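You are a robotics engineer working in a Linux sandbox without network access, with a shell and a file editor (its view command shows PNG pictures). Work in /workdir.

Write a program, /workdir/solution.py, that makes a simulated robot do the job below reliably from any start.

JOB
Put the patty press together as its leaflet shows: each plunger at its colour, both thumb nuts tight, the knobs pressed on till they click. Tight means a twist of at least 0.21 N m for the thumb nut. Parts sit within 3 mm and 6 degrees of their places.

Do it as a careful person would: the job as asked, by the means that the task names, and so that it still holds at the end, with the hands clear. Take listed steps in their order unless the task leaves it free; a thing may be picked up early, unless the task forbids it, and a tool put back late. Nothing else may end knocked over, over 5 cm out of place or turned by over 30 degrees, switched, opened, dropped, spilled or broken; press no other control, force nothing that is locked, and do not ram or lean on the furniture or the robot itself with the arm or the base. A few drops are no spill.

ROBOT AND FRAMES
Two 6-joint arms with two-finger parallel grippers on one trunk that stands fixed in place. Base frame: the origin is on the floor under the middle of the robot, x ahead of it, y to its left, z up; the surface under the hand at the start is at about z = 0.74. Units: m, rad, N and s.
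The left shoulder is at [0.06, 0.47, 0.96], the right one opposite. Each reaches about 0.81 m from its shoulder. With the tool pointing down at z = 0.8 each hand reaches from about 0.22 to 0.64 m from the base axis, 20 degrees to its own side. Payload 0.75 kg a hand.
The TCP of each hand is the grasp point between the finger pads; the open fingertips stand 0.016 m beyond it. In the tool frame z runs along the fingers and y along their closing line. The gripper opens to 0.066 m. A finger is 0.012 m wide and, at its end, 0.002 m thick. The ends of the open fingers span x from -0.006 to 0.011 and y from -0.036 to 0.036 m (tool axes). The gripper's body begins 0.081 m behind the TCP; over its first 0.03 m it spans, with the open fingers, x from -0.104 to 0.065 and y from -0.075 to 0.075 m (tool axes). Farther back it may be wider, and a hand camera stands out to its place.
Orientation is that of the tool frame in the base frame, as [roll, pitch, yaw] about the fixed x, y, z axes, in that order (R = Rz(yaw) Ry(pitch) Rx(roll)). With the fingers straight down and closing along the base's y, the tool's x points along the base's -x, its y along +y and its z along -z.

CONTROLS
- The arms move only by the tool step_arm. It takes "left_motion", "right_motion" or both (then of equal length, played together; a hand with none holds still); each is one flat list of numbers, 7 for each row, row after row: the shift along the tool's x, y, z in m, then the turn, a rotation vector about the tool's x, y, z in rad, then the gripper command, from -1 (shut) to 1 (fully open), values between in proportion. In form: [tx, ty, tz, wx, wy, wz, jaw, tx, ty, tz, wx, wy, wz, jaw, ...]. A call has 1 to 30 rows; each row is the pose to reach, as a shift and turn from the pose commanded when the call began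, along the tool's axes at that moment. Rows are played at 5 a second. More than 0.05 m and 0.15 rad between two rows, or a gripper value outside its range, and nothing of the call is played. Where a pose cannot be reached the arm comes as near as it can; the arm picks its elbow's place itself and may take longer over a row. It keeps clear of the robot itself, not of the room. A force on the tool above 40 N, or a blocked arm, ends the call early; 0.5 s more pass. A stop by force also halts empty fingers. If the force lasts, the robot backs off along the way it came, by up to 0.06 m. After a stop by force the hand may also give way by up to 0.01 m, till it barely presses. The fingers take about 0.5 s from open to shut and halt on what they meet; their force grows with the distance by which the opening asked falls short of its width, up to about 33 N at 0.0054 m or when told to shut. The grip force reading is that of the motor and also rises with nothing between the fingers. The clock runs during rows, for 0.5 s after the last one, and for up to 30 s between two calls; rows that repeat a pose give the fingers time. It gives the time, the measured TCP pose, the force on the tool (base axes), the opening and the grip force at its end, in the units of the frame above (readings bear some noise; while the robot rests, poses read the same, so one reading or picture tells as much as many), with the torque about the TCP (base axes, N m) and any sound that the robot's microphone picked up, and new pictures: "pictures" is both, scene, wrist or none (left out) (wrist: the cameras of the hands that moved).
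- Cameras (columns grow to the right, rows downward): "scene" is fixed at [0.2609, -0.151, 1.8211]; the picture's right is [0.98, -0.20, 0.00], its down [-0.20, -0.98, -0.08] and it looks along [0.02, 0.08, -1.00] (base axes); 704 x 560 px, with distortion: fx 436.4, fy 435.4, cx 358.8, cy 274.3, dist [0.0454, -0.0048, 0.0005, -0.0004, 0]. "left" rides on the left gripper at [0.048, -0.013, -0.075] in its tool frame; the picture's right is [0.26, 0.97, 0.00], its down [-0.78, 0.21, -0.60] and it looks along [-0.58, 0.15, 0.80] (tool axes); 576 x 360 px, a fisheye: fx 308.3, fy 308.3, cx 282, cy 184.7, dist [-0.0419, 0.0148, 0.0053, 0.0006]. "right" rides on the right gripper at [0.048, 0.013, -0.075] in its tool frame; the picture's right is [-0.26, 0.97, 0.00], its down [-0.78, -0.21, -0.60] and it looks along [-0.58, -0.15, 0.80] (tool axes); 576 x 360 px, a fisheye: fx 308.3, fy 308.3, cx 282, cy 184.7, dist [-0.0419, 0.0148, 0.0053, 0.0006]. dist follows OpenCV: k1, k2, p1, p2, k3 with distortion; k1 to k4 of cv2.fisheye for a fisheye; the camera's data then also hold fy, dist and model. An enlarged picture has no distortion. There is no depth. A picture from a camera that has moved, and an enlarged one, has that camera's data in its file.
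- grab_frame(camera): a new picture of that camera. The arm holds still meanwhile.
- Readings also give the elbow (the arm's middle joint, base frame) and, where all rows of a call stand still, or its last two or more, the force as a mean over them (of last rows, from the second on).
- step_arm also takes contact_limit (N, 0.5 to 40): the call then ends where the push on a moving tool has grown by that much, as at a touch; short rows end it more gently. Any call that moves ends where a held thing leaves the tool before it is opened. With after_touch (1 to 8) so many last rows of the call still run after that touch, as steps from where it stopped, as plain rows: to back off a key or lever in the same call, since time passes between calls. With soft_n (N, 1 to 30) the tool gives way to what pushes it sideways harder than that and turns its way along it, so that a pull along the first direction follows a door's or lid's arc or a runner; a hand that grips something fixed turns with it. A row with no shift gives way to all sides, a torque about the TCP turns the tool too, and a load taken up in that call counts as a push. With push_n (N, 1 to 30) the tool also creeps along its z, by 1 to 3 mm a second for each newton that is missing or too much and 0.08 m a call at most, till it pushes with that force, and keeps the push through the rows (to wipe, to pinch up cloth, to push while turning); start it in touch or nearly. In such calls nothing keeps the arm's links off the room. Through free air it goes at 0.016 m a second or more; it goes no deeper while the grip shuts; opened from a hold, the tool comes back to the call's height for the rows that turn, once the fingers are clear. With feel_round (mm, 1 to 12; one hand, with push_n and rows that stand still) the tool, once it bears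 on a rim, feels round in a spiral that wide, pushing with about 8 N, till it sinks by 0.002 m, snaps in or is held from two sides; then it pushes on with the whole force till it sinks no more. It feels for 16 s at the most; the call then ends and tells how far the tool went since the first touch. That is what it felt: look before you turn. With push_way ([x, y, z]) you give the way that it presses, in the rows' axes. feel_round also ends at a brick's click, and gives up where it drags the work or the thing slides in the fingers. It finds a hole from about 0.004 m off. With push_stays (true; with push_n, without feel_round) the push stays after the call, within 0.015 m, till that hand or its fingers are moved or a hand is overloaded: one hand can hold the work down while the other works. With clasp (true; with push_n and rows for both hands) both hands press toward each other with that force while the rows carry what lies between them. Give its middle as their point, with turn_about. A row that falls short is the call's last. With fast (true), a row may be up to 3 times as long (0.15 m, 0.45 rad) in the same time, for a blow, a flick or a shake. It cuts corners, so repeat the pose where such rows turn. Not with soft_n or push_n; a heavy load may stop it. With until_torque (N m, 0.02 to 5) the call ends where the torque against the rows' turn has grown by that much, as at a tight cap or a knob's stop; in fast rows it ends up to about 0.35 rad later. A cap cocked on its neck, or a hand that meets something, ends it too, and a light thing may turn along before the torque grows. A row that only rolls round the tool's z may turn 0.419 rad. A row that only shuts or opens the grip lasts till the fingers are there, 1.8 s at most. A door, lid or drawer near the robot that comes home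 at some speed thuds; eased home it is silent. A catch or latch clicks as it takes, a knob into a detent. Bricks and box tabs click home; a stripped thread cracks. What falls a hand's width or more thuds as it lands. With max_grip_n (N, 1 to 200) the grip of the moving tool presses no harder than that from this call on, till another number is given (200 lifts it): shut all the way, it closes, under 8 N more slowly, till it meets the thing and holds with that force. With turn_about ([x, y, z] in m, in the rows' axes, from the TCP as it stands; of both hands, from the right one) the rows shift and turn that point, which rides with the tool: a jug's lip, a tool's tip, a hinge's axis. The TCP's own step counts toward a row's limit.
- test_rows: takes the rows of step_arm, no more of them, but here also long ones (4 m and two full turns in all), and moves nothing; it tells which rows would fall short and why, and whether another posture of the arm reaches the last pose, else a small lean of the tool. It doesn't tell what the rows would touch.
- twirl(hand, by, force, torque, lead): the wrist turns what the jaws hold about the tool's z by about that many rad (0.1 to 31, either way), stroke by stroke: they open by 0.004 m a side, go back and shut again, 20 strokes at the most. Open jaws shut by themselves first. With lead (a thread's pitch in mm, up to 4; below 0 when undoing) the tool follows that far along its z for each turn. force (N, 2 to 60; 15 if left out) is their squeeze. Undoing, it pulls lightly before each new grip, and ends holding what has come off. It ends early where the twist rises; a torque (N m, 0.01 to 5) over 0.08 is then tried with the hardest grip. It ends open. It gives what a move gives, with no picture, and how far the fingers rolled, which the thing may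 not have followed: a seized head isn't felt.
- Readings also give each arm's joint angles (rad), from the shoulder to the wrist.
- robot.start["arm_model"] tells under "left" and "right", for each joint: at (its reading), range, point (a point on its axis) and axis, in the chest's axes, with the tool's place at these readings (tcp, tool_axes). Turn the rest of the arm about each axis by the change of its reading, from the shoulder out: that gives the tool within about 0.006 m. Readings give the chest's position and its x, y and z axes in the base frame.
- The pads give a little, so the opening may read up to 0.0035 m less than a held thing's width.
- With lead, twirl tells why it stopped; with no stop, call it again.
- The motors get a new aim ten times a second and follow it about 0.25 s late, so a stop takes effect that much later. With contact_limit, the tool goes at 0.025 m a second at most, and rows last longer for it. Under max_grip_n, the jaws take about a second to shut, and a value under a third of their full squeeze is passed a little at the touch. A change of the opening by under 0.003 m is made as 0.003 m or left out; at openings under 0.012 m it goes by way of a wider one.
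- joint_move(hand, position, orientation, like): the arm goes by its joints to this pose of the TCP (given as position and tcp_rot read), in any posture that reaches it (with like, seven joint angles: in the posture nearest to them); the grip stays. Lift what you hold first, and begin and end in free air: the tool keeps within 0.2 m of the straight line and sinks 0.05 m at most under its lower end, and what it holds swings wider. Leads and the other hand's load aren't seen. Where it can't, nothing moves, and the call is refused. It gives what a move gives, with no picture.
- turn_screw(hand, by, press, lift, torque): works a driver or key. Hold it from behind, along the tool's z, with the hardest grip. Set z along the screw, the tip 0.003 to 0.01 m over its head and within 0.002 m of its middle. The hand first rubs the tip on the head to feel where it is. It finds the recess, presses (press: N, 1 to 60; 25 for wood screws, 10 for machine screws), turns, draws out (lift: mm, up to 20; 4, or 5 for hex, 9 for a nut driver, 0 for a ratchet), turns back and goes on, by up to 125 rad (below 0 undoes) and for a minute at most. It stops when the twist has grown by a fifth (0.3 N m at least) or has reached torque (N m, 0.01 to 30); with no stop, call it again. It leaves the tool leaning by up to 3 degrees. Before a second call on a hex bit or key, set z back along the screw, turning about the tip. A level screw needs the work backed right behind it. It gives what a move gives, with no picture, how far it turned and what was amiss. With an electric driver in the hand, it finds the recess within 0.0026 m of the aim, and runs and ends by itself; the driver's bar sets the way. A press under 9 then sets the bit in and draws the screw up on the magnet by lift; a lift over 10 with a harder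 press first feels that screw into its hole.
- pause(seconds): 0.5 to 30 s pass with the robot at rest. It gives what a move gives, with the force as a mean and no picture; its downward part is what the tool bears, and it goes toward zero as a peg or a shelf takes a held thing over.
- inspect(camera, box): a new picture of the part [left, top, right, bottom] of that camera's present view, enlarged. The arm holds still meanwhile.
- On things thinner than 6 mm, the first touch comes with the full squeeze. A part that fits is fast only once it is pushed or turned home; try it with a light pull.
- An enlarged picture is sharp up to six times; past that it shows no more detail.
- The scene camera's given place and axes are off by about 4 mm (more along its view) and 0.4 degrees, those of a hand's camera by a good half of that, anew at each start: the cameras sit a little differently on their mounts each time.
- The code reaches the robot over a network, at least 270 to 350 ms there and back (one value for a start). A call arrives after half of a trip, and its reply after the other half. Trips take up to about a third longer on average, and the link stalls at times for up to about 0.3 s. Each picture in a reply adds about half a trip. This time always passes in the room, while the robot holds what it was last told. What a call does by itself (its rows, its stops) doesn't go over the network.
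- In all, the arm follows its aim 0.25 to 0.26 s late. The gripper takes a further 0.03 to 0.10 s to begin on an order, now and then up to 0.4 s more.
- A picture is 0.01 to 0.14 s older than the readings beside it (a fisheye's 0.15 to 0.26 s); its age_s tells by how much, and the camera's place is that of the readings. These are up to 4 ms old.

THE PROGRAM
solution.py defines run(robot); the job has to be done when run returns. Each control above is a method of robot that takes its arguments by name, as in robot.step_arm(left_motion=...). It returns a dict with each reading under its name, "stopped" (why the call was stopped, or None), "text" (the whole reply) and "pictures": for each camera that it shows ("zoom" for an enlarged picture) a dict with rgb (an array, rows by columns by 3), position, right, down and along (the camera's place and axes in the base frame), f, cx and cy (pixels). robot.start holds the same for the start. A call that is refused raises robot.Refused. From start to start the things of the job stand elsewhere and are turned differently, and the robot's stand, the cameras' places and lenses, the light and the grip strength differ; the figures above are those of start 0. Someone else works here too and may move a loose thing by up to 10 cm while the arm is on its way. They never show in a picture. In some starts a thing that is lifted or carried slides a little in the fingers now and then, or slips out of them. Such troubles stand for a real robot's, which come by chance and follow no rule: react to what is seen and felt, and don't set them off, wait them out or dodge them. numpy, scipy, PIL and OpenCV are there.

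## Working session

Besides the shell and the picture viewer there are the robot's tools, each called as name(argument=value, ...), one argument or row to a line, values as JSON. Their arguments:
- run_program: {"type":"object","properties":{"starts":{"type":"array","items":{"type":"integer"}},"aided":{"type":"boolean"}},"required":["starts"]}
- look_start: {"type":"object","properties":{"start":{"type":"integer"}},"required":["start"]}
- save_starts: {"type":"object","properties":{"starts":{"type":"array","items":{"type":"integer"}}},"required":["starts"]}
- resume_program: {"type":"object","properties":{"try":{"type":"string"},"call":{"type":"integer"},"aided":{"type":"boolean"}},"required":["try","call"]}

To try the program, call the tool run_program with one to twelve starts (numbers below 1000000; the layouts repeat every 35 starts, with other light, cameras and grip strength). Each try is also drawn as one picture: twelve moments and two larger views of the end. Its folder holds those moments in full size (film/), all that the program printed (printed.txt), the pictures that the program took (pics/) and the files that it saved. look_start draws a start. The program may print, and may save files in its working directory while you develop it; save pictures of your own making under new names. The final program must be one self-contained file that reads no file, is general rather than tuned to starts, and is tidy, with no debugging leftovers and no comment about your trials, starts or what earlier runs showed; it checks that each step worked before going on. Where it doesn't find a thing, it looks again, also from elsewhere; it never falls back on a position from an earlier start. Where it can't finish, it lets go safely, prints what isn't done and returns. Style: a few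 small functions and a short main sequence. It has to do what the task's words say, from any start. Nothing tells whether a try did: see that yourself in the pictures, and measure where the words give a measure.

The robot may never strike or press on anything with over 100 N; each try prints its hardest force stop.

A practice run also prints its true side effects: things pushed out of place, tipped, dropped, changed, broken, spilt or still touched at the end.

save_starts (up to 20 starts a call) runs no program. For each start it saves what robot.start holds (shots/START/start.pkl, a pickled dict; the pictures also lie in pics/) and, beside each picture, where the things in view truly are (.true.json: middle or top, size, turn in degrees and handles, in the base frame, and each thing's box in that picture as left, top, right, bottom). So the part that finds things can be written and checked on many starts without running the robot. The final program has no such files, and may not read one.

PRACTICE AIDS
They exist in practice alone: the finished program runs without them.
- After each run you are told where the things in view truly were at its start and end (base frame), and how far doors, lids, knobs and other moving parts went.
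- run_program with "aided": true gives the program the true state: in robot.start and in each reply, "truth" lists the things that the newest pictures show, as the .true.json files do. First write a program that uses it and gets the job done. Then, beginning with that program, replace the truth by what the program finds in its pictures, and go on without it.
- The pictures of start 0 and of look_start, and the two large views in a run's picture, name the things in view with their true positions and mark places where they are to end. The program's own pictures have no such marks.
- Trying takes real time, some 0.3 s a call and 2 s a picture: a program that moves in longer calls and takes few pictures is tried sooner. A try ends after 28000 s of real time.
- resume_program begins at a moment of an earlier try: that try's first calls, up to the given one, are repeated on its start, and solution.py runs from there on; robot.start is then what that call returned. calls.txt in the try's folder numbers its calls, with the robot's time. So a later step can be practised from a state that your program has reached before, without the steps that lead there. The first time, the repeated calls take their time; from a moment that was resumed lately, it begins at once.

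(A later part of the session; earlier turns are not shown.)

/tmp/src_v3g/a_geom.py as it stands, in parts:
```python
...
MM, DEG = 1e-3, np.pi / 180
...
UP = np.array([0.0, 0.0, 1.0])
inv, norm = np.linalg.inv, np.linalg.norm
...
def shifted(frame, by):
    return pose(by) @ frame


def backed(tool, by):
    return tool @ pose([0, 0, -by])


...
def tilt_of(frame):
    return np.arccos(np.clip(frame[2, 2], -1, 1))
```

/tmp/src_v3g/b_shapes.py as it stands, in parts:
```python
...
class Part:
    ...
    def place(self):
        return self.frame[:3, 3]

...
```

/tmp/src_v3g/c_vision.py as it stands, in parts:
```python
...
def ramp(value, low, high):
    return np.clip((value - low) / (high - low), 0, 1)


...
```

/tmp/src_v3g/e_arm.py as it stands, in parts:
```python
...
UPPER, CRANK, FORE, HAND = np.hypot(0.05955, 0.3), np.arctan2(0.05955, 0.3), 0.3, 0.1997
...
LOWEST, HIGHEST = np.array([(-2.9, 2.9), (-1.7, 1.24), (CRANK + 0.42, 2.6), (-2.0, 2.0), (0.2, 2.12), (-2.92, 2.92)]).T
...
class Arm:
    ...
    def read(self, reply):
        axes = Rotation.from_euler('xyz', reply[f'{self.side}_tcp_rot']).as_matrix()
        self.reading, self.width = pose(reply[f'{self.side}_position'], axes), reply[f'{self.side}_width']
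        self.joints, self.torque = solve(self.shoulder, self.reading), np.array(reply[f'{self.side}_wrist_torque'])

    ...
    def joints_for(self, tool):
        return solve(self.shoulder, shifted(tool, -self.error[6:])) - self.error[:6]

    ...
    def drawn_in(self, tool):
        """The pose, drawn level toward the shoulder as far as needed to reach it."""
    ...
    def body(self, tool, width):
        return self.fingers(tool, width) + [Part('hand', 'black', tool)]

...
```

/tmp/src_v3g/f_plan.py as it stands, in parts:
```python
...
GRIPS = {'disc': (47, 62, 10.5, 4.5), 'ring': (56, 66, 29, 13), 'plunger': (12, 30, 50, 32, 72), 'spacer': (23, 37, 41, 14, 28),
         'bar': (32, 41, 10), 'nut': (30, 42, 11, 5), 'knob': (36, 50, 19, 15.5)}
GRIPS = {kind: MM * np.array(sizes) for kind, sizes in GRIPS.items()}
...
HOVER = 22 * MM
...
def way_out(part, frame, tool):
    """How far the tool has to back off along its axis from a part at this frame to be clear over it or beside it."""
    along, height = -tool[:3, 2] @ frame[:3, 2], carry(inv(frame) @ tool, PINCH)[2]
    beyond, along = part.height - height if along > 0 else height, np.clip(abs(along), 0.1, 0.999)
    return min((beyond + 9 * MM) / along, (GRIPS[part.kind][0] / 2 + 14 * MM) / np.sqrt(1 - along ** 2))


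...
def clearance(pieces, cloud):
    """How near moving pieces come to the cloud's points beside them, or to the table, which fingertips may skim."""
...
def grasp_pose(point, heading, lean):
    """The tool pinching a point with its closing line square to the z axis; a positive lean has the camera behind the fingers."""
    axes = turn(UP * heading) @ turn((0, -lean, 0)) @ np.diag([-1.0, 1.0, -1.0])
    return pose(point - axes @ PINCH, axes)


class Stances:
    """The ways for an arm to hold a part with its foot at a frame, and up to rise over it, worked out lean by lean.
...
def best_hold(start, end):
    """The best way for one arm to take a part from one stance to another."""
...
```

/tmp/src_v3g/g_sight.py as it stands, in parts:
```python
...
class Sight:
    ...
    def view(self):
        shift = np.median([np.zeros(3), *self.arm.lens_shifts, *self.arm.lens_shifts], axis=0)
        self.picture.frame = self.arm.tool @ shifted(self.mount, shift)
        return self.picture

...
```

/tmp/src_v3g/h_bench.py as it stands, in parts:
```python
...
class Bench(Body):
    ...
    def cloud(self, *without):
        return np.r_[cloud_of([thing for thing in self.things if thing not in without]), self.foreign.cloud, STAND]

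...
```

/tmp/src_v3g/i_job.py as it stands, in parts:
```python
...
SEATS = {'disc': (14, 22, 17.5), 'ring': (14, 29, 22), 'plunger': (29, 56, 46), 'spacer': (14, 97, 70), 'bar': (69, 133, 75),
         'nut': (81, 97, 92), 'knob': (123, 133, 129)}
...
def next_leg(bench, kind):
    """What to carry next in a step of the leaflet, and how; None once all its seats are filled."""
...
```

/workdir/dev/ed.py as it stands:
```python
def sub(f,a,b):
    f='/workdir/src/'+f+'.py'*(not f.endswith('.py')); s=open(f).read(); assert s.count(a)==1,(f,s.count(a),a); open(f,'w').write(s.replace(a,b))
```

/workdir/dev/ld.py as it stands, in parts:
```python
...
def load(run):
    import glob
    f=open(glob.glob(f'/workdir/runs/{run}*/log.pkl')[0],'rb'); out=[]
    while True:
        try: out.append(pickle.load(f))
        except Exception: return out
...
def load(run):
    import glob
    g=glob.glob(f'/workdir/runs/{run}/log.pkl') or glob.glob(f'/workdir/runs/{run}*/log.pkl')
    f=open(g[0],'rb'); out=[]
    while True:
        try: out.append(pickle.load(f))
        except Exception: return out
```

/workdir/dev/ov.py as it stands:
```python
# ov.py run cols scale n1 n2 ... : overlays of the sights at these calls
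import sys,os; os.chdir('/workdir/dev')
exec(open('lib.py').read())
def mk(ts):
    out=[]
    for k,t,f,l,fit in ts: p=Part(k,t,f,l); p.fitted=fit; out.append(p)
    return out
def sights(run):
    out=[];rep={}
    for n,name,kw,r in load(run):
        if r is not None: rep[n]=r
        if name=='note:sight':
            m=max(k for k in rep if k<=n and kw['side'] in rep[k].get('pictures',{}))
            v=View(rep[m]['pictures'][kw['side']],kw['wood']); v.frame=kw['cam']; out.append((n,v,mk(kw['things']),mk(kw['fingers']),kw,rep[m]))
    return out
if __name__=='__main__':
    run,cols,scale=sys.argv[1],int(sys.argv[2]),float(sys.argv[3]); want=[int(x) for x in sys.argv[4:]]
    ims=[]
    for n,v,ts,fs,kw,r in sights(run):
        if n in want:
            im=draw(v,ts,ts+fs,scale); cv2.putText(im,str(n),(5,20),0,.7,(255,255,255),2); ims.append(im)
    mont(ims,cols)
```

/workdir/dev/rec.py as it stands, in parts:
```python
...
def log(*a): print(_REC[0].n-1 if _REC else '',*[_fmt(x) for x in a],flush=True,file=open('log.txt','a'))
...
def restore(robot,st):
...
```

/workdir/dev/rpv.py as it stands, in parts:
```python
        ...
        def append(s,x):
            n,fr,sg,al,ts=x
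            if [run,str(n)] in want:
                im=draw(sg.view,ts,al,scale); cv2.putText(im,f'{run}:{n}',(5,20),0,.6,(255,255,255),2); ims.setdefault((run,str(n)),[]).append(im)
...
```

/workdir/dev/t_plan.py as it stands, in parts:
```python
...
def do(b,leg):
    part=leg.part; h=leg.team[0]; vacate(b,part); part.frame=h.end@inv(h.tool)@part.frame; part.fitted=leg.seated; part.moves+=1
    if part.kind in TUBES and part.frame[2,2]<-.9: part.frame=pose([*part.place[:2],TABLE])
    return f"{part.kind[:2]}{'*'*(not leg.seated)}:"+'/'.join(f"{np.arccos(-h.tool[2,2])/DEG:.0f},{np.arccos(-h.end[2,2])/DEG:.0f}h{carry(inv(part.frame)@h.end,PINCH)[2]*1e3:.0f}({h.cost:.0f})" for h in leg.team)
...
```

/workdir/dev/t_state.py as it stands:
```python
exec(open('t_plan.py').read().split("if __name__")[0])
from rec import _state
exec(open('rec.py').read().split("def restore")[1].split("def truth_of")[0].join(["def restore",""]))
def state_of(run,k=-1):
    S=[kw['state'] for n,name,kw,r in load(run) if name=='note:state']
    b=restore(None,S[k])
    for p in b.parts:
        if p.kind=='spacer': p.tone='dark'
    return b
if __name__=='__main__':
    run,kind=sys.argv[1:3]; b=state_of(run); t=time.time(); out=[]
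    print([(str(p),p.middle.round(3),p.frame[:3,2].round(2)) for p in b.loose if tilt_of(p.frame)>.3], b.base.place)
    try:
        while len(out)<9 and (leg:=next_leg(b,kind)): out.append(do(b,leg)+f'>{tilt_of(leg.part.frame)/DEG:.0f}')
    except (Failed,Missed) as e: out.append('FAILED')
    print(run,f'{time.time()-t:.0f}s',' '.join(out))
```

```bash
cd /workdir/dev; export OMP_NUM_THREADS=1; cat ../src/b_shapes.py | sed -n 1,160p; cat > tmp1.py <<'E'
exec(open("t_state.py").read().rsplit("if __name__",1)[0])
S=[(n,kw['state']) for n,name,kw,r in load('041_start147') if name=='note:state']
b=restore(None,S[0][1]); arm=b.arms[0]; print(arm.error.round(3))
ring=[p for p in b.parts if p.kind=='ring' and norm(p.place-(.631,.013,.74))<.02][0]
st=Stances(arm,ring,ring.frame,b.cloud(ring))
for h in (.029,.036):
  for lean in np.arange(-64,65,4):
    if abs(lean)<36: continue
    for hd in st.headings:
        tool=ring.frame@grasp_pose((0,0,h),hd,lean*DEG)
        raised,out=shifted(tool,.015*UP),backed(tool,way_out(ring,ring.frame,tool)+4*MM)
        J=np.array([arm.joints_for(t) for t in (tool,raised,out)])
        m=np.minimum(J-LOWEST,HIGHEST-J).min(0)
        if np.delete(m,2).min()<0 or m[2]<-.2: continue
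        rooms=[[clearance([pc],st.cloud)/MM for pc in arm.body(stop,ap)] for stop,ap in ((tool,.066),(arm.drawn_in(backed(out,HOVER)),.066))]
        if np.min(rooms)>-6: print(h,lean,round((hd-st.headings[0])/DEG),'bend',(J[:,2]-CRANK).round(2),'j1',J[0,1].round(2),np.round(rooms,1).tolist())
E
python tmp1.py
```

```text
# ---------------------------------------------------------------- shapes (given in mm)

def round_shape(*profile, at=0.0, sides=40):
    """The corners of a convex turned shape, from (radius, height) pairs."""
    angle = np.arange(sides) * 2 * np.pi / sides
    return MM * np.concatenate([np.c_[r * np.cos(angle), at + r * np.sin(angle), z + 0 * angle] for r, z in profile])


def box_shape(xs, ys, zs):
    return MM * np.array([(x, y, z) for x in xs for y in ys for z in zs], float)


class Solid:
    """A convex shape, which may have a bore along its z."""

    def __init__(self, corners, bore=0.0):
        hull = ConvexHull(corners)
        self.corners, self.planes, self.bore = corners, np.unique(hull.equations.round(7), axis=0), bore
        self.middle = corners.mean(0)
        self.reach = norm(corners - self.middle, axis=1).max()
        skin = np.linspace(corners[hull.simplices], corners[np.roll(hull.simplices, 1, 1)], 2 + int(self.reach / (3 * MM)))
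        skin = skin[::-1].reshape(-1, 3)
        self.skin = skin[np.unique(np.round(skin / (5 * MM)), axis=0, return_index=True)[1]]

    def distance(self, points):
        """How near the nearest of the points comes to the solid, at the least."""
        near = points[norm(points - self.middle, axis=1) < self.reach + 0.04]
        return (near @ self.planes[:, :3].T + self.planes[:, 3]).max(1).min(initial=0.04)

    def blocks(self, eye, points, margin):
        """Which lines of sight, ending a little short of their points, pass through the solid grown by margin."""
        rays = points - eye
        length = norm(rays, axis=1)
        hit = norm(np.cross(rays, self.middle - eye), axis=1) < (self.reach + 2 * abs(margin)) * length
        slope = rays[hit] @ self.planes[:, :3].T
        with np.errstate(divide='ignore', invalid='ignore'):
            cut = (margin - self.planes[:, 3] - self.planes[:, :3] @ eye) / slope
        enter = np.where(slope < 0, cut, 0).max(1, initial=0)
        leave = np.where(slope >= 0, cut, 1).min(1, initial=1)
        leave = np.minimum(leave, 1 - max(0, 3 * margin) / length[hit])
        widest = np.maximum(*(norm(eye[:2] + share.clip(0, 1)[:, None] * rays[hit, :2], axis=1) for share in (enter, leave)))
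        hit[hit] = (enter < leave) & (widest >= (self.bore - margin) * (margin < 0))
        return hit


PLATE, PEG_TOP, POST_TOP = 14, 22, 97
PEGS, POSTS = (66, 0, -66), (118, -118)
COLOURS = ('red', 'yellow', 'green')
FINGERTIP = np.r_[box_shape((-2.6, 7.3), (0.2, 2), (16.9,)), box_shape((-19.5, 16.4), (4.9, 23.3), (-30,))]
BODIES = {
    'disc': [round_shape((22.6, 0), (23.3, 0.7), (23.3, 14), (22.3, 15))],
    'ring': [round_shape((27.8, 0), (27.8, 42))],
    'plunger': [round_shape((21.8, 0), (23.2, 1.5), (23.2, 12.4), (22.4, 13.3)),
                round_shape((5.8, 13), (5.8, 93), (5, 94), sides=16),
                round_shape((3.9, 93.5), (3.9, 103), (2.8, 104), sides=16)],
    'spacer': [round_shape((10.8, 0), (11.3, 0.5), (11.3, 54.5), (10.8, 55), sides=24)],
    'bar': [box_shape((-16, 16), (-135, 135), (0, 12))],
    'nut': [round_shape((14.75, 5), (14.75, 15))],
    'knob': [round_shape((11.6, 0), (11.6, 13), sides=24),
             round_shape((17, 12.5), (17.8, 13.3), (17.8, 22.3), (16.5, 23.6), (9, 26))],
    'base': [box_shape((-47.5, 47.5), (-135, 135), (0, PLATE))]
    + [round_shape((5, PLATE), (5, 78), (4, POST_TOP - 1), (3, POST_TOP), at=y, sides=12) for y in POSTS]
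    + [round_shape((4, PLATE), (4, PEG_TOP - 1), (3, PEG_TOP), at=y, sides=12) for y in PEGS],
    'labels': [box_shape((-45, -32), (-91, 91), (PLATE - 1, PLATE))],
    'tip': [FINGERTIP],
    'finger': [FINGERTIP, np.r_[box_shape((-19.5, 16.4), (5, 24), (-29,)), box_shape((-12, 12), (39,), (-29,)),
                                box_shape((-23, 23), (6, 37), (-43,)), box_shape((-30, 28), (4, 42), (-81,))]],
    'hand': [box_shape((-25, 25), (-75, 75), (-105, -81)), box_shape((-104, 0), (-22, 22), (-135, -83)),
             box_shape((0, 66), (-30, 30), (-100, -70)), box_shape((-32, 32), (-30, 30), (-230, -81))],
    'link': [box_shape((-85, 40), (-45, 45), (-340, 40))],
}
SOLIDS = {kind: [Solid(corners, 24.1 * MM * (kind == 'ring')) for corners in shapes] for kind, shapes in BODIES.items()}
FACES = {
    'ring': [(round_shape((27.8, 42)), 'steel'), (round_shape((24.1, 42)), '-steel')],
    'nut': [(round_shape((4.3, 15), sides=20), 'hole')],
    'base': [(box_shape((-47.5, 47.5), (-135, 135), (PLATE,)), 'grey')],
}
UNDERSIDES = {kind: round_shape((radius, 0), sides=20) for kind, radius in (('disc', 6.3), ('nut', 8.7), ('knob', 4.2))}
# From near by, shiny parts show no steady colour, but these borders show as steps of any kind.
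SHINY = {
    'ring': BODIES['ring'] + [round_shape((27.8, 42)), round_shape((24.1, 42)), round_shape((24.1, 0))],
    'spacer': BODIES['spacer'] + [round_shape((6, 55), sides=20)],
    'bar': BODIES['bar'] + [box_shape((-16, 16), (-135, 135), (12,))]
    + [round_shape((6.9 if y in PEGS else 5.5, 12), at=y, sides=20) for y in PEGS + POSTS],
}
NEAR = 0.3
# the tilts (degrees) other than upright at which a part can rest, and about which it can lean on something
RESTS = {'disc': (90, 180), 'ring': (90,), 'plunger': (102,), 'spacer': (90,), 'bar': (), 'nut': (90, 180), 'knob': (65, 90, 180)}
PROPPED = {'disc': (18,), 'ring': (18,), 'plunger': (93, 110), 'spacer': (76,)}
TUBES = ('ring', 'spacer')


class Part:
    """A rigid thing, with its frame under the middle of its foot."""

    def __init__(self, kind, tone, frame, labels=()):
        self.kind, self.tone, self.frame, self.labels = kind, tone, frame, labels
        self.solids = SOLIDS[kind]
        self.fitted, self.fast, self.moves, self.origin = False, False, 0, frame

    def __str__(self):
        return f'{self.tone} {self.kind}' if self.tone in COLOURS else self.kind

    @property
    def place(self):
        return self.frame[:3, 3]

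    @property
    def corners(self):
        return carry(self.frame, np.concatenate([solid.corners for solid in self.solids]))

    @property
    def height(self):
        return max(solid.corners[:, 2].max() for solid in self.solids)

    @property
    def middle(self):
        return carry(self.frame, self.height / 2 * UP)

    @property
    def upright(self):
        return tilt_of(self.frame) < 0.5

    @property
    def lying(self):
        return abs(self.frame[2, 2]) < 0.8

    @property
    def askew(self):
        rests = np.array((0, *RESTS.get(self.kind, ()))) * DEG
        return self.corners[:, 2].min() > TABLE + 8 * MM or abs(rests - tilt_of(self.frame)).min() > 0.1 * DEG

    @property
    def freedom(self):
        """How far the part may be off its frame, in each of the six ways."""
        if self.fitted:
            return np.array([1.2 * MM, 1.2 * MM, 0.5 * MM, 0.6 * DEG, 0.6 * DEG, 0])
        long = self.lying or self.kind in ('bar', 'base')
        return np.r_[5 * MM, 5 * MM, self.askew * np.array([1.5 * MM, 4 * DEG, 4 * DEG]), long * 4 * DEG]

    def at(self, frame):
        return Part(self.kind, self.tone, frame)

    def resting(self, tilt, yaw, spot):
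        """The part as it would rest at a tilt (degrees), with its middle over a spot."""
        part = self.at(pose(axes=turn(UP * yaw) @ turn((0, tilt * DEG, 0))) @ pose(-self.height / 2 * UP))
        return self.at(shifted(part.frame, spot - min(part.place[2], part.corners[:, 2].min()) * UP))

    def outlines(self, eye):
        """Convex shapes whose borders show in a picture, each with the tone inside it."""
        if self.kind in SHINY and (norm(eye - self.place) < NEAR or self.lying and self.tone == 'grey'):
            return [(corners, 'any') for corners in SHINY[self.kind]]
        shapes = [] if self.tone == 'grey' else [(solid.corners, self.tone) for solid in self.solids]
        labels = [(box_shape((-44.9, -32.3), (y - 25, y + 25), (PLATE,)), tone) for y, tone in zip(PEGS, self.labels)]
        if self.kind in UNDERSIDES and carry(inv(self.frame), eye)[2] < 0:
            return shapes + [(UNDERSIDES[self.kind], 'any')]
        return shapes + FACES.get(self.kind, []) + labels


[ 0.008 -0.009  0.007 -0.054 -0.024 -0.035 -0.011  0.009 -0.   ]
0.029 -52 -190 bend [0.51 0.53 0.83] j1 1.24 [[40.0, 40.0, -1.2], [40.0, 40.0, 2.7]]
0.029 56 -10 bend [0.57 0.59 0.91] j1 1.22 [[40.0, 28.2, 5.3], [40.0, 40.0, 24.7]]
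0.029 56 -350 bend [0.57 0.59 0.91] j1 1.22 [[40.0, 24.6, 5.1], [40.0, 28.4, 27.8]]
0.029 60 -10 bend [0.64 0.66 0.99] j1 1.21 [[40.0, 24.0, -0.2], [40.0, 40.0, 18.8]]
0.029 60 -350 bend [0.64 0.66 0.99] j1 1.21 [[40.0, 24.6, 1.3], [40.0, 28.6, 23.2]]
0.036 -56 -190 bend [0.6  0.62 0.85] j1 1.2 [[40.0, 40.0, -3.5], [40.0, 40.0, 2.7]]
0.036 -52 -190 bend [0.52 0.53 0.76] j1 1.22 [[40.0, 40.0, -0.2], [40.0, 40.0, 2.7]]
0.036 52 0 bend [0.53 0.55 0.77] j1 1.21 [[40.0, 38.2, 15.9], [40.0, 40.0, 40.0]]
0.036 52 -10 bend [0.49 0.51 0.74] j1 1.23 [[40.0, 40.0, 15.9], [40.0, 40.0, 36.5]]
0.036 52 -350 bend [0.49 0.51 0.74] j1 1.23 [[40.0, 24.9, 15.7], [40.0, 27.8, 37.5]]
0.036 56 -10 bend [0.58 0.6  0.83] j1 1.21 [[40.0, 40.0, 11.1], [40.0, 40.0, 30.6]]
0.036 56 -350 bend [0.58 0.6  0.83] j1 1.21 [[40.0, 24.8, 10.6], [40.0, 27.9, 25.9]]
0.036 60 -10 bend [0.65 0.66 0.91] j1 1.2 [[40.0, 40.0, 5.9], [40.0, 40.0, 24.9]]
0.036 60 -350 bend [0.65 0.66 0.91] j1 1.2 [[40.0, 24.8, 5.6], [40.0, 28.0, 22.6]]
```

```bash
cd /workdir/dev; export OMP_NUM_THREADS=1; cat > tmp2.py <<'E'
import json,glob,numpy as np,os
seen={}
for d in sorted(glob.glob('../shots/*')):
    s=int(os.path.basename(d))
    if s%35 in seen: continue
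    f=glob.glob(d+'/pics/*scene*.true.json')
    if f: seen[s%35]=(s,json.load(open(f[0])))
print(sorted(seen))
print(json.dumps(seen[7][1])[:600])
E
python tmp2.py; cat mk_first.py t_foreign.py | head -60; cat mk_surv.py
```

```text
[0, 1, 2, 3, 4, 5, 6, 7, 8, 9, 10, 11, 12, 13, 14, 15, 16, 17, 18, 19, 20, 21, 22, 23, 24]
{"time_s": 0.0, "things": [{"name": "ejector disc", "centre": [0.536, 0.426, 0.747], "size": [0.047, 0.047, 0.015], "yaw": 20.0, "tilt": 0, "foot_top_z": [0.74, 0.755], "box": [247, 144, 269, 167]}, {"name": "mould ring", "centre": [0.641, 0.01, 0.761], "size": [0.056, 0.056, 0.042], "yaw": 63.0, "tilt": 0, "foot_top_z": [0.74, 0.782], "box": [432, 186, 460, 216]}, {"name": "red plunger", "centre": [0.457, -0.145, 0.792], "size": [0.047, 0.047, 0.104], "yaw": -98.0, "tilt": 0, "foot_top_z": [0.74, 0.844], "box": [458, 298, 481, 320]}, {"name": "ejector disc", "centre": [0.619, 0.433, 0.747], "
exec(open('plan_pic.py').read().split("if __name__")[0])
import glob,os
M={}
for d in sorted(glob.glob('/workdir/runs/01[89]_*')):
    run=os.path.basename(d); f=open(d+'/log.pkl','rb'); P=[];st=None
    while True:
        n,name,kw,r=pickle.load(f)
        if name=='start': st={k:v for k,v in r.items() if k!='pictures'}
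        if name=='grab_frame' and not P: P.append(r['pictures']['scene'])
        if name=='inspect': P.append(r['pictures']['zoom'])
        if name=='note:map': break
    M[int(run.split('start')[1])]=(st,P,kw['things'])
pickle.dump(dict(sorted(M.items())),open('/tmp/firsts.pkl','wb'))
exec(open('plan_pic.py').read().split("if __name__")[0])
import time
M=pickle.load(open('/tmp/firsts.pkl','rb')); ims=[]; out={}
for k,(st,P,ts) in M.items():
    if len(sys.argv)>1 and str(k) not in sys.argv[1:]: continue
    V=[View(p) for p in P]; plan=Plan(V); things=[Part(*t[:4]) for t in ts]; t=time.time()
    m=find_foreign(plan,things); c=foreign_cloud(m); print(k,len(c),len(cloud_of(things)),'%.1f'%(time.time()-t),end='; ')
    out[k]=(st,[t[:4] for t in ts],m,plan.xy[::12, ::12][band_mean(plan.likeness('wood', 0), 0, 45)[::12, ::12] > 0.85])
    im=(np.clip(plan.levels[0]*.7,0,1)**.8*255).astype(np.uint8)
    cv2.drawContours(im,cv2.findContours(m.astype(np.uint8),cv2.RETR_LIST,cv2.CHAIN_APPROX_NONE)[0],-1,(255,0,255),3)
    im=cv2.resize(np.ascontiguousarray(im[::-1,::-1]),None,fx=.55,fy=.55,interpolation=cv2.INTER_AREA); cv2.putText(im,str(k),(400,230),0,.6,(255,255,255),2); ims.append(im)
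if len(sys.argv)==1: pickle.dump(out,open('/tmp/maps3.pkl','wb'))
mont(ims,4)
# collects surveys with truth: first of each run and all with a tilted loose part
exec(open('ov.py').read().split("if __name__")[0])
import pickle
KIND={'ejector disc':'disc','mould ring':'ring','bridge bar':'bar','spacer tube':'spacer','thumb nut':'nut'}
def kind_of(n): return KIND.get(n) or ('knob' if 'plunger knob' in n else 'plunger' if n.endswith(' plunger') else None)
out=[]
for pat in sys.argv[1:]:
  for d in sorted(glob.glob(f'/workdir/runs/{pat}')):
    run=os.path.basename(d); V=[];T=[];first=True;seen=[];cells=None
    for n,name,kw,r in load(run):
        if name=='grab_frame': whole=r['pictures']['scene']; V=[];T=[]
        if name=='inspect' and kw['camera']=='scene':
            V.append(r['pictures']['zoom'])
            for t in r.get('truth') or []:
                if kind_of(t['name']) and not any(t['name']==u['name'] and norm(np.subtract(t['centre'],u['centre']))<.006 for u in T): T.append(t)
        if name=='note:state' and kw['state'] and 'foreign' in kw['state']: cells=kw['state']['foreign']
        if name=='note:map' and V:
            odd=[(t['name'],tuple(np.round(t['centre'],2))) for t in T if t['tilt']>8 and not (t['tilt']>172 and kind_of(t['name']) in('ring','spacer'))]
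            if first or any(o not in seen for o in odd):
                out.append(dict(run=run,n=n,wood=View(whole).wood,V=V,things=kw['things'],truth=[dict(t,kind=kind_of(t['name'])) for t in T],cells=cells)); print(run,n,len(T),odd)
            seen+=odd; first=False; V=[]
pickle.dump(out,open('/tmp/surv.pkl','wb'))
```

```bash
cd /workdir/dev; export OMP_NUM_THREADS=1; cat > tmp2.py <<'E'
import json,glob,numpy as np,os
import matplotlib; matplotlib.use('Agg')
E
cat > tmp2.py <<'E'
import json,glob,numpy as np,os,cv2
seen={}
for d in sorted(glob.glob('../shots/*')):
    s=int(os.path.basename(d))
    f=glob.glob(d+'/pics/*.true.json')
    for g in f:
        for t in json.load(open(g))['things']:
            L=seen.setdefault(s%35,[])
            if not any(u['name']==t['name'] and np.hypot(*np.subtract(u['centre'],t['centre'])[:2])<.01 for u in L): L.append(t)
rows=[]
im=np.full((700,1200,3),255,np.uint8)
P=lambda x,y:(int(600-y*1000),int(900-x*1000))
col={'disc':(0,160,160),'ring':(120,120,120),'plunger':(255,0,0),'tube':(0,0,0),'nut':(200,160,0),'knob':(0,200,0),'bar':(0,0,255)}
for k,L in seen.items():
    for t in L:
        kind=t['name'].split()[-1]
        if kind in col:
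            x,y,_=t['centre']; d=min(np.hypot(x-.06,y-s) for s in (.47,-.47)); rows.append((round(d,3),k,kind,x,y))
            cv2.circle(im,P(x,y),4,col[kind],-1)
print({k:len(L) for k,L in sorted(seen.items())})
for r in sorted(rows)[::-1][:28]: print(r)
for s in (.47,-.47):
    for r in (.7,.74): cv2.circle(im,P(.06,s),int(r*1000),(200,200,200),1)
cv2.imwrite('../pics/a.png',im[...,::-1])
E
python tmp2.py
```

```text
{0: 16, 1: 16, 2: 16, 3: 16, 4: 16, 5: 16, 6: 16, 7: 16, 8: 16, 9: 16, 10: 16, 11: 16, 12: 16, 13: 16, 14: 16, 15: 16, 16: 16, 17: 16, 18: 16, 19: 16, 20: 16, 21: 16, 22: 16, 23: 16, 24: 16}
(np.float64(0.741), 7, 'ring', 0.641, 0.01)
(np.float64(0.734), 7, 'plunger', 0.674, -0.068)
(np.float64(0.733), 4, 'ring', 0.702, 0.117)
(np.float64(0.73), 11, 'ring', 0.648, 0.037)
(np.float64(0.729), 20, 'tube', 0.647, -0.038)
(np.float64(0.729), 14, 'plunger', 0.655, -0.048)
(np.float64(0.728), 2, 'ring', 0.632, 0.02)
(np.float64(0.725), 23, 'tube', 0.661, 0.064)
(np.float64(0.724), 21, 'tube', 0.709, -0.148)
(np.float64(0.72), 8, 'ring', 0.637, 0.039)
(np.float64(0.719), 13, 'knob', 0.657, -0.069)
(np.float64(0.717), 0, 'tube', 0.625, 0.029)
(np.float64(0.711), 1, 'tube', 0.623, 0.036)
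(np.float64(0.708), 21, 'knob', 0.741, -0.277)
(np.float64(0.708), 5, 'ring', 0.618, -0.034)
(np.float64(0.707), 3, 'tube', 0.665, -0.104)
(np.float64(0.706), 16, 'ring', 0.62, 0.04)
(np.float64(0.706), 12, 'plunger', 0.607, 0.023)
(np.float64(0.705), 11, 'tube', 0.638, -0.067)
(np.float64(0.701), 8, 'disc', 0.632, -0.065)
(np.float64(0.7), 22, 'plunger', 0.61, 0.037)
(np.float64(0.696), 14, 'disc', 0.648, 0.097)
(np.float64(0.695), 13, 'ring', 0.599, 0.031)
(np.float64(0.695), 0, 'disc', 0.681, 0.157)
(np.float64(0.694), 9, 'ring', 0.709, 0.224)
(np.float64(0.694), 5, 'tube', 0.652, 0.108)
(np.float64(0.692), 15, 'plunger', 0.602, -0.04)
(np.float64(0.691), 19, 'ring', 0.605, -0.046)
```

View /workdir/pics/a.png

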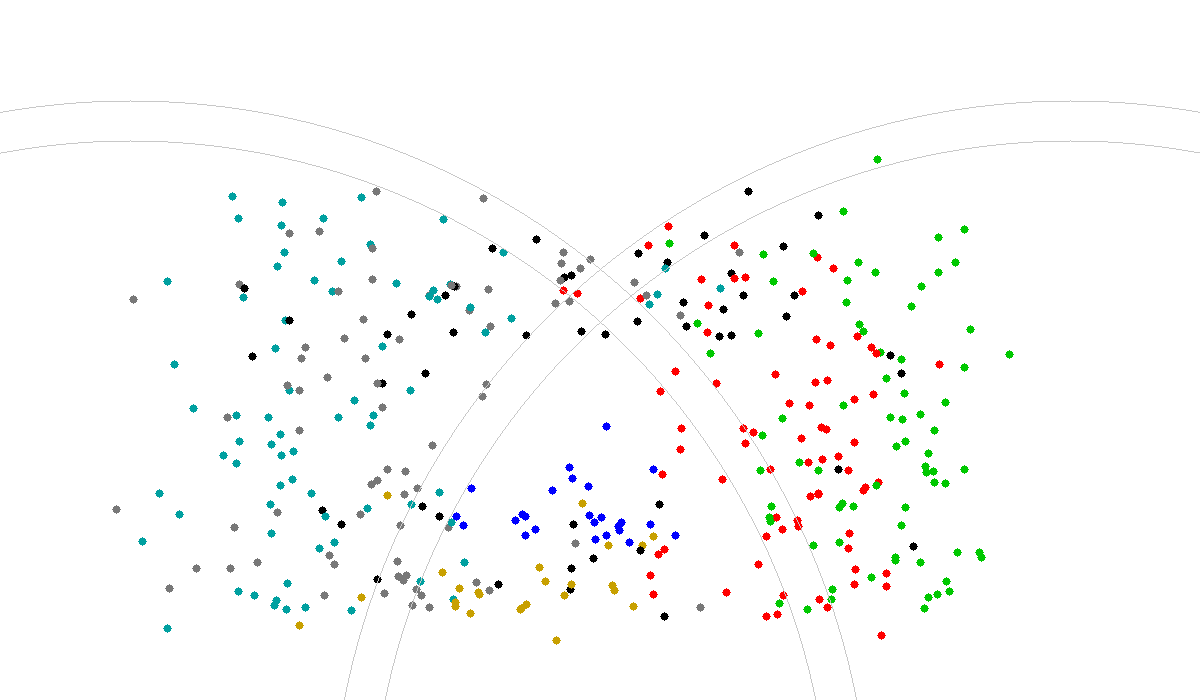

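```bash
cd /workdir/dev; export OMP_NUM_THREADS=1; nproc; free -g | head -2; sed -n 1,200p rec.py; ls ../runs | wc -l; ls -d ../runs/0[234]* | sed 's/.*runs.//' | tr '\n' ' '
```

```text
1
               total        used        free      shared  buff/cache   available
Mem:               3           0           3           0           0           3
# ---- dev recorder ----
import pickle as _pk
import numpy as np
DEBUG = False
_REC = []
class Rec:
    def __init__(s, robot):
        s._r=robot; s.Refused=robot.Refused; s.start=robot.start; s._f=open('log.pkl','wb'); s.n=0; _REC[:]=[s]; s.last=robot.start; s.truth=[]
        s._dump('start',{},robot.start)
    def _dump(s,name,kw,r):
        _pk.dump((s.n,name,kw,r),s._f); s._f.flush(); s.n+=1
    def note(s,name,**kw):
        _pk.dump((s.n-1,'note:'+name,kw,None),s._f); s._f.flush()
    def __getattr__(s,name):
        def call(**kw):
            try: r=getattr(s._r,name)(**kw)
            except s.Refused as e:
                print('REFUSED',name,e); raise
            s._dump(name,kw,r); s.last=r; s.truth=r.get("truth") or getattr(s,"truth",[]); return r
        return call
def _fmt(x):
    if isinstance(x,str): return x
    if isinstance(x,(int,np.integer)): return str(x)
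    if isinstance(x,(float,np.floating)): return f'{x:.2f}'
    if isinstance(x,(list,tuple,np.ndarray)): return '['+' '.join(_fmt(y) for y in x)+']'
    return str(x)
def log(*a): print(_REC[0].n-1 if _REC else '',*[_fmt(x) for x in a],flush=True,file=open('log.txt','a'))
def _things(ts): return [(t.kind,t.tone,t.frame.copy(),t.labels,t.fitted) for t in ts]
def note(name,*a):
    if not _REC: return
    if name=='map': _REC[0].note(name,things=_things(a[0]))
    elif name=='sight':
        s,ts=a; arm=s.arm; f=s.hiders()
        _REC[0].note(name,side=arm.side,cam=s.view.frame.copy(),tool=arm.tool,things=_things(ts),fingers=_things(f),held=ts.index(arm.held) if arm.held else None,wood=s.picture.wood,error=arm.error.copy(),doubt=arm.doubt.copy(),grip=arm.grip,lens=list(arm.lens_shifts))
    elif name in('state','aligned'): _REC[0].note(name,state=_state(a[0]))
    else: _REC[0].note(name,args=a)
def _state(b):
    ts=b.things
    if b.base is None: return None
    return dict(things=_things(ts),more=[dict(fast=t.fast,moves=t.moves,origin=t.origin) for t in ts],bare=b.bare,foreign=np.packbits(b.foreign.cells),arms=[{**a.__dict__,'held':ts.index(a.held) if a.held else None,'jaws':a.jaws and tuple(a.jaws)} for a in b.arms])
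def restore(robot,st):
    b=Bench.__new__(Bench); b.robot=robot; b.heard=''; b.undone=[]; b.rests=None; ts=[]
    for k,t,f,l,fit in st['things']: p=Part(k,t,f,l); p.fitted=fit; ts.append(p)
    for p,m in zip(ts,st.get('more',[])): p.__dict__.update(m)
    b.base,b.parts,b.bare=ts[0],ts[1:],st['bare']; b.arms=[]
    sh=Plan.xy.shape[:2]; b.foreign=Foreign(np.unpackbits(st["foreign"])[:sh[0]*sh[1]].reshape(sh)>0)
    for d in st['arms']:
        a=Arm.__new__(Arm); a.__dict__.update(d); a.held=None if d['held'] is None else ts[d['held']]; b.arms.append(a); a.jaws=d.get('jaws') and Jaws(*d['jaws']); [a.__dict__.setdefault(*x) for x in (("jaws",None),("jolted",False),("grip_seen",False),("aim",None),("shunned",[]))]
    b.rests={a:grasp_pose((.28,np.sign(a.shoulder[1])*.6,1.04),np.arctan2(np.sign(a.shoulder[1])*.13,.22),0) for a in b.arms}
    return b
def truth_of(kind,frame):
    T=[t for t in getattr(_REC[0],'truth',[]) if (kind in t['name'] and ('knob' in t['name'])==(kind=='knob'))]
    if not T: return ''
    t=min(T,key=lambda t:norm(np.array(t['centre'])-frame[:3,3]))
    return f"true {t['centre']} tilt {t['tilt']} yaw {t['yaw']}"
127
020_start13 020_start6 021_start0 022_start1 022_start11 022_start3 022_start4 022_start8 022_start9 023_start10 023_start13 023_start6 024_start0 024_start10 024_start12 024_start13 024_start2 024_start5 024_start6 024_start7 025_start14 025_start15 025_start16 025_start17 025_start18 025_start19 026_start35 026_start36 026_start37 026_start38 026_start39 026_start40 027_start41 027_start42 027_start43 027_start44 027_start45 027_start46 027_start47 027_start48 031_start49 031_start50 032_start49 032_start50 033_start45 034_start20 034_start21 034_start22 034_start23 034_start24 035_start20 035_start21 035_start22 035_start23 035_start24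 036_start189 036_start190 036_start191 036_start192 036_start193 036_start194 040_start192 040_start229 040_start44 041_start147 041_start151 041_start187 041_start198 041_start199 041_start212 041_start223 041_start253 041_start81 041_start85 
```

```bash
cd /workdir/dev; export OMP_NUM_THREADS=1; cat > mk_mc.py <<'E'
# first states per layout and arm errors per run -> /tmp/mc.pkl
exec(open("t_state.py").read().rsplit("if __name__",1)[0])
import glob,json
TRUE={}
for d in sorted(glob.glob('../shots/*')):
    for g in glob.glob(d+'/pics/*scene*.true.json'): TRUE.setdefault(int(os.path.basename(d))%35,json.load(open(g))['things'])
LAY,ERR={},[]
for d in sorted(glob.glob('../runs/02[24567]_*')+glob.glob('../runs/035_*')+glob.glob('../runs/04*')):
    run=os.path.basename(d); k=int(run.split('start')[1])%35
    S=[]; f=open(d+'/log.pkl','rb')
    try:
        while len(S)<14:
            n,name,kw,r=pickle.load(f)
            if name=='note:state' and kw['state']: S.append(kw['state'])
    except Exception as e: pass
    if not S or 'foreign' not in S[0] or len(S[0]['things'])<18: print('skip',run); continue
    T=np.array([t['centre'][:2] for t in TRUE[k]]); offs=[]
    for kind,tone,fr,_,_ in S[0]['things']:
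        dd=fr[:2,3]-T; i=norm(dd,axis=1).argmin()
        if norm(dd[i])<.025 and fr[0,3]>.45: offs.append(dd[i])
    off=np.median(offs,0); LAY[k]=(S[0],off)
    ERR.append((run,off,[[a['error'].copy() for a in s['arms']] for s in (S[0],S[-1])]))
    print(run,(off*1e3).round(),end='; ',flush=True)
pickle.dump((LAY,ERR),open('/tmp/mc.pkl','wb')); print(sorted(LAY),len(ERR))
E
time python mk_mc.py
```

```text
022_start1 [0. 0.]; 022_start11 [ 2. -7.]; 022_start3 [2. 3.]; 022_start4 [-1.  5.]; 022_start8 [-2. -5.]; 022_start9 [  6. -10.]; 024_start0 [-0. -1.]; 024_start10 [-10.   9.]; 024_start12 [-15.  -2.]; 024_start13 [  9. -10.]; 024_start2 [-9.  8.]; 024_start5 [  5. -12.]; 024_start6 [-0. -0.]; 024_start7 [-2.  9.]; 025_start14 [-4. 10.]; 025_start15 [-8. 14.]; 025_start16 [-10.   7.]; 025_start17 [4. 6.]; 025_start18 [9. 4.]; 025_start19 [3. 4.]; 026_start35 [5. 4.]; 026_start36 [-3.  4.]; 026_start37 [-6.  5.]; 026_start38 [14. -2.]; 026_start39 [ 9. -1.]; 026_start40 [ 1. -8.]; 027_start41 [ -1. -10.]; 027_start42 [-10.   1.]; 027_start43 [-12.   5.]; 027_start44 [4. 7.]; 027_start45 [-8. -3.]; 027_start46 [0. 8.]; 027_start47 [ 6. 14.]; 027_start48 [-0.  3.]; 035_start20 [ 3. -2.]; 035_start21 [-2.  3.]; 035_start22 [15. 10.]; 035_start23 [-5. -7.]; 035_start24 [ 4. -8.]; 040_start192 [-2.  0.]; 040_start229 [1. 5.]; 040_start44 [4. 7.]; 041_start147 [-10.   2.]; 041_start151 [-18.   0.]; 041_start187 [ 2. -4.]; 041_start198 [ 6. -6.]; 041_start199 [ 4. -2.]; 041_start212 [  2. -12.]; 041_start223 [-5. -5.]; 041_start253 [ 5. -1.]; 041_start81 [ 8. -2.]; 041_start85 [-11. -11.]; [0, 1, 2, 3, 4, 5, 6, 7, 8, 9, 10, 11, 12, 13, 14, 15, 16, 17, 18, 19, 20, 21, 22, 23, 24] 52
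real	0m4.781s
user	0m1.330s
sys	0m2.078s
```

```bash
cd /workdir/dev; export OMP_NUM_THREADS=1; cat > t_mc.py <<'E'
# t_mc.py pick|plan N layouts..: planner under logged arm errors
exec(open("t_state.py").read().rsplit("if __name__",1)[0])
import copy
LAY,ERR=pickle.load(open('/tmp/mc.pkl','rb'))
def bench_mc(k,i,late=0):
    st,off=LAY[k]; b=restore(None,copy.deepcopy(st)); set_err(b,k,i,late)
    for p in b.parts:
        if p.kind=='spacer': p.tone='dark'
    return b
def set_err(b,k,i,late):
    run,o,E=ERR[i]
    for a,e in zip(b.arms,E[late]): a.error=e.copy(); a.error[6:8]+=LAY[k][1]-o
if __name__=='__main__':
  mode,N=sys.argv[1],int(sys.argv[2]); idx=np.linspace(0,len(ERR)-1,N).round().astype(int)
  for k in map(int,sys.argv[3:]):
    if mode=='pick':
        b=bench_mc(k,0); far=[j for j,p in enumerate(b.parts) if min(norm((p.place-a.shoulder)[:2]) for a in b.arms)>.695]
        for j in far:
            cs=[]
            for i in idx:
                set_err(b,k,i,0); p=b.parts[j]; cl=b.cloud(*b.loose)
                cs.append(min(best_hold(*[Stances(a,p,p.frame,cl)]*2).cost for a in b.arms))
            print(k,p,p.place[:2].round(3),' '.join(f'{c:.0f}' for c in sorted(cs)),flush=True)
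    else:
        for i in idx:
            b=bench_mc(k,i); t=time.time(); out=[]; worst=0; n=0
            for kind in SEATS:
                try:
                    while n<40 and (leg:=next_leg(b,kind)):
                        c=max(h.cost for h in leg.team); s=do(b,leg); n+=1
                        if c>7 or not leg.seated: out.append(s)
                except (Failed,Missed) as e: out.append(f'FAILED {e} {[p.place[:2].round(3) for p in b.loose if p.kind==kind]}'); break
                set_err(b,k,i,1)
            print(k,i,f'{time.time()-t:.0f}s',n,' '.join(out),flush=True)
E
time python t_mc.py pick 26 7 4 11 20 14 2 23 21 8 13 0 1 5 3 16 12 22
```

```text
7 ring [0.631 0.013] 6 6 6 6 6 6 7 7 7 7 7 8 8 8 8 8 9 10 10 10 10 inf inf inf inf inf
7 green plunger [ 0.665 -0.066] 7 7 7 7 7 7 7 8 8 8 8 8 8 8 8 8 8 8 8 8 8 8 8 8 8 8
4 ring [0.711 0.116] 5 5 5 5 5 5 5 5 6 6 6 6 6 6 6 6 6 6 6 6 6 6 6 6 6 6
11 ring [0.656 0.035] 5 6 6 6 6 6 6 6 6 6 6 6 6 6 6 7 7 7 7 7 7 9 9 9 9 9
11 spacer [ 0.645 -0.069] 3 3 3 3 3 3 3 3 3 3 3 3 3 3 3 3 3 4 4 4 4 4 4 4 4 4
20 spacer [ 0.65  -0.039] 5 5 6 6 6 6 6 6 6 6 6 6 6 6 6 6 6 6 6 6 7 7 7 7 7 7
14 green plunger [ 0.651 -0.04 ] 6 7 7 7 7 7 7 7 7 7 7 7 7 7 7 7 7 7 7 8 8 8 8 8 8 8
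2 ring [0.633 0.008] 6 7 7 7 7 7 8 8 8 8 8 8 8 9 9 9 9 9 9 9 9 9 9 9 9 9
23 spacer [0.667 0.059] 4 5 5 5 5 5 5 5 5 5 5 5 5 5 6 6 6 6 6 6 6 6 6 6 6 6
21 spacer [ 0.707 -0.145] 5 5 5 5 5 5 5 5 5 5 5 6 6 6 6 6 6 6 6 6 6 6 6 6 6 6
21 green knob [ 0.739 -0.274] 3 3 3 3 3 3 3 3 3 3 3 3 3 3 3 3 3 3 3 3 3 4 4 4 4 4
8 disc [ 0.637 -0.065] 3 3 3 3 3 3 3 3 3 3 3 3 3 3 3 3 3 3 3 3 3 3 3 3 3 4
8 ring [0.642 0.039] 4 4 4 4 4 4 4 4 4 5 5 5 5 5 5 5 5 5 5 5 5 5 5 5 5 5
13 green knob [ 0.651 -0.074] 4 4 4 4 4 4 4 4 4 4 4 4 4 4 4 4 4 4 4 4 4 5 5 5 5 5
0 disc [0.686 0.162] 2 2 2 2 2 2 2 2 2 2 2 3 3 3 3 3 3 3 3 3 3 3 3 3 3 3
0 spacer [0.63  0.033] 4 4 4 4 4 4 4 4 4 4 4 4 4 5 5 5 5 5 5 5 5 5 5 5 5 5
1 spacer [0.62  0.041] 3 3 3 3 3 3 3 3 3 3 4 4 4 4 4 4 4 4 4 4 4 4 4 4 4 4
5 ring [ 0.618 -0.042] 3 3 3 3 3 3 3 3 3 3 3 3 3 3 3 3 3 3 3 3 3 3 3 3 3 4
5 spacer [0.653 0.099] 2 2 2 2 2 2 2 2 2 2 2 2 2 2 2 2 2 2 3 3 3 3 3 3 3 3
3 spacer [ 0.679 -0.106] 3 3 3 3 3 3 3 3 3 3 3 3 3 3 3 3 3 4 4 4 4 4 4 4 4 4
12 green plunger [0.609 0.019] 4 4 4 4 4 4 4 4 4 4 4 4 4 4 4 4 4 4 4 4 4 4 5 5 5 5
22 green plunger [0.625 0.047] 3 3 3 3 3 3 3 3 4 4 4 4 4 4 4 4 4 4 4 4 4 4 4 4 4 4
real	2m9.098s
user	2m6.033s
sys	0m0.297s
```

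```bash
cd /workdir; diff -rq src /tmp/src_v3g; ls /tmp/mc.pkl dev/t_mc.py; cat dev/ed.py
```

```text
/tmp/mc.pkl
dev/t_mc.py
def sub(f,a,b):
    f='/workdir/src/'+f+'.py'*(not f.endswith('.py')); s=open(f).read(); assert s.count(a)==1,(f,s.count(a),a); open(f,'w').write(s.replace(a,b))
```

```bash
cd /workdir/dev; export OMP_NUM_THREADS=1; python - <<'E'
from ed import sub
sub('f_plan',"# and other heights that may serve once it has fallen (mm)","# and other heights that may serve once it has fallen, or where it is hard to reach (mm)")
sub('f_plan',"'ring': (56, 66, 29, 13)","'ring': (56, 66, 29, 13, 35)")
sub('f_plan',"        self.heights = GRIPS[part.kind][2:3 if part.upright else None]\n","        self.heights = [height for height in GRIPS[part.kind][2:] if height >= GRIPS[part.kind][2] * part.upright]\n")
sub('f_plan','''        """What a lean costs: it should be slight, and leave the part's foot in the camera's view."""
        slant, foot = abs(abs(lean) - tilt_of(self.frame)), abs(height * np.sin(lean) - 3 * MM)
        return (slant / (35 * DEG)) ** 2 + 0.15 * (lean < 0) + 1.5 * ramp(foot, 0.022, 0.04) if slant < 66 * DEG else np.inf
''','''        """What a grip costs: it should lean little, be at the usual height, and leave the part's foot in the camera's view."""
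        slant, foot = abs(abs(lean) - tilt_of(self.frame)), abs(height * np.sin(lean) - 3 * MM)
        toll = 0.15 * (lean < 0) + 1.5 * (self.part.upright and height != self.heights[0])
        return (slant / (35 * DEG)) ** 2 + 1.5 * ramp(foot, 0.022, 0.04) + toll if slant < 66 * DEG else np.inf
''')
E
time python t_mc.py pick 52 7;  python t_mc.py pick 13 2 11; time python t_mc.py plan 8 7
```

```text
7 ring [0.631 0.013] 6 6 6 6 6 6 7 7 7 7 7 7 7 7 7 7 7 7 7 8 8 8 8 8 8 8 8 8 8 8 8 9 9 10 10 10 10 10 10 10 10 10 10 10 11 11 11 14 14 14 14 14
7 green plunger [ 0.665 -0.066] 7 7 7 7 7 7 7 7 7 7 7 7 7 7 7 7 7 7 7 7 7 8 8 8 8 8 8 8 8 8 8 8 8 8 8 8 8 8 8 8 8 8 8 8 8 8 8 8 8 8 8 9
2 ring [0.633 0.008] 8 8 8 9 9 9 9 9 9 9 9 9 13
11 ring [0.656 0.035] 6 6 6 7 7 7 7 7 9 9 9 9 9
11 spacer [ 0.645 -0.069] 3 3 3 3 3 3 3 3 3 3 3 4 4
7 0 37s 5 FAILED no way was found to bring a ring to its place [array([0.631, 0.013])]
7 7 36s 5 FAILED no way was found to bring a ring to its place [array([0.631, 0.013])]
7 15 71s 20 pl:44,44h50(7) pl*:0,0h50(0) kn*:0,0h19(0) kn*:0,0h19(0)
7 22 68s 20 pl:48,48h50(8) pl*:0,0h50(0) kn*:0,0h19(0) kn*:0,0h19(0)
7 29 76s 20 ri:52,52h29(8) pl:48,48h50(8) pl*:0,0h50(0) kn*:0,0h19(0) kn*:0,0h19(0)
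7 36 37s 5 FAILED no way was found to bring a ring to its place [array([0.631, 0.013])]
7 44 80s 21 ri*:60,60h35(13) pl:48,48h50(8) pl*:0,0h50(0) kn*:0,0h19(0) kn*:0,0h19(0)
7 51 36s 5 FAILED no way was found to bring a ring to its place [array([0.631, 0.013])]
real	0m47.652s
user	0m46.039s
sys	0m0.155s

real	7m24.052s
user	7m15.790s
sys	0m0.200s
```

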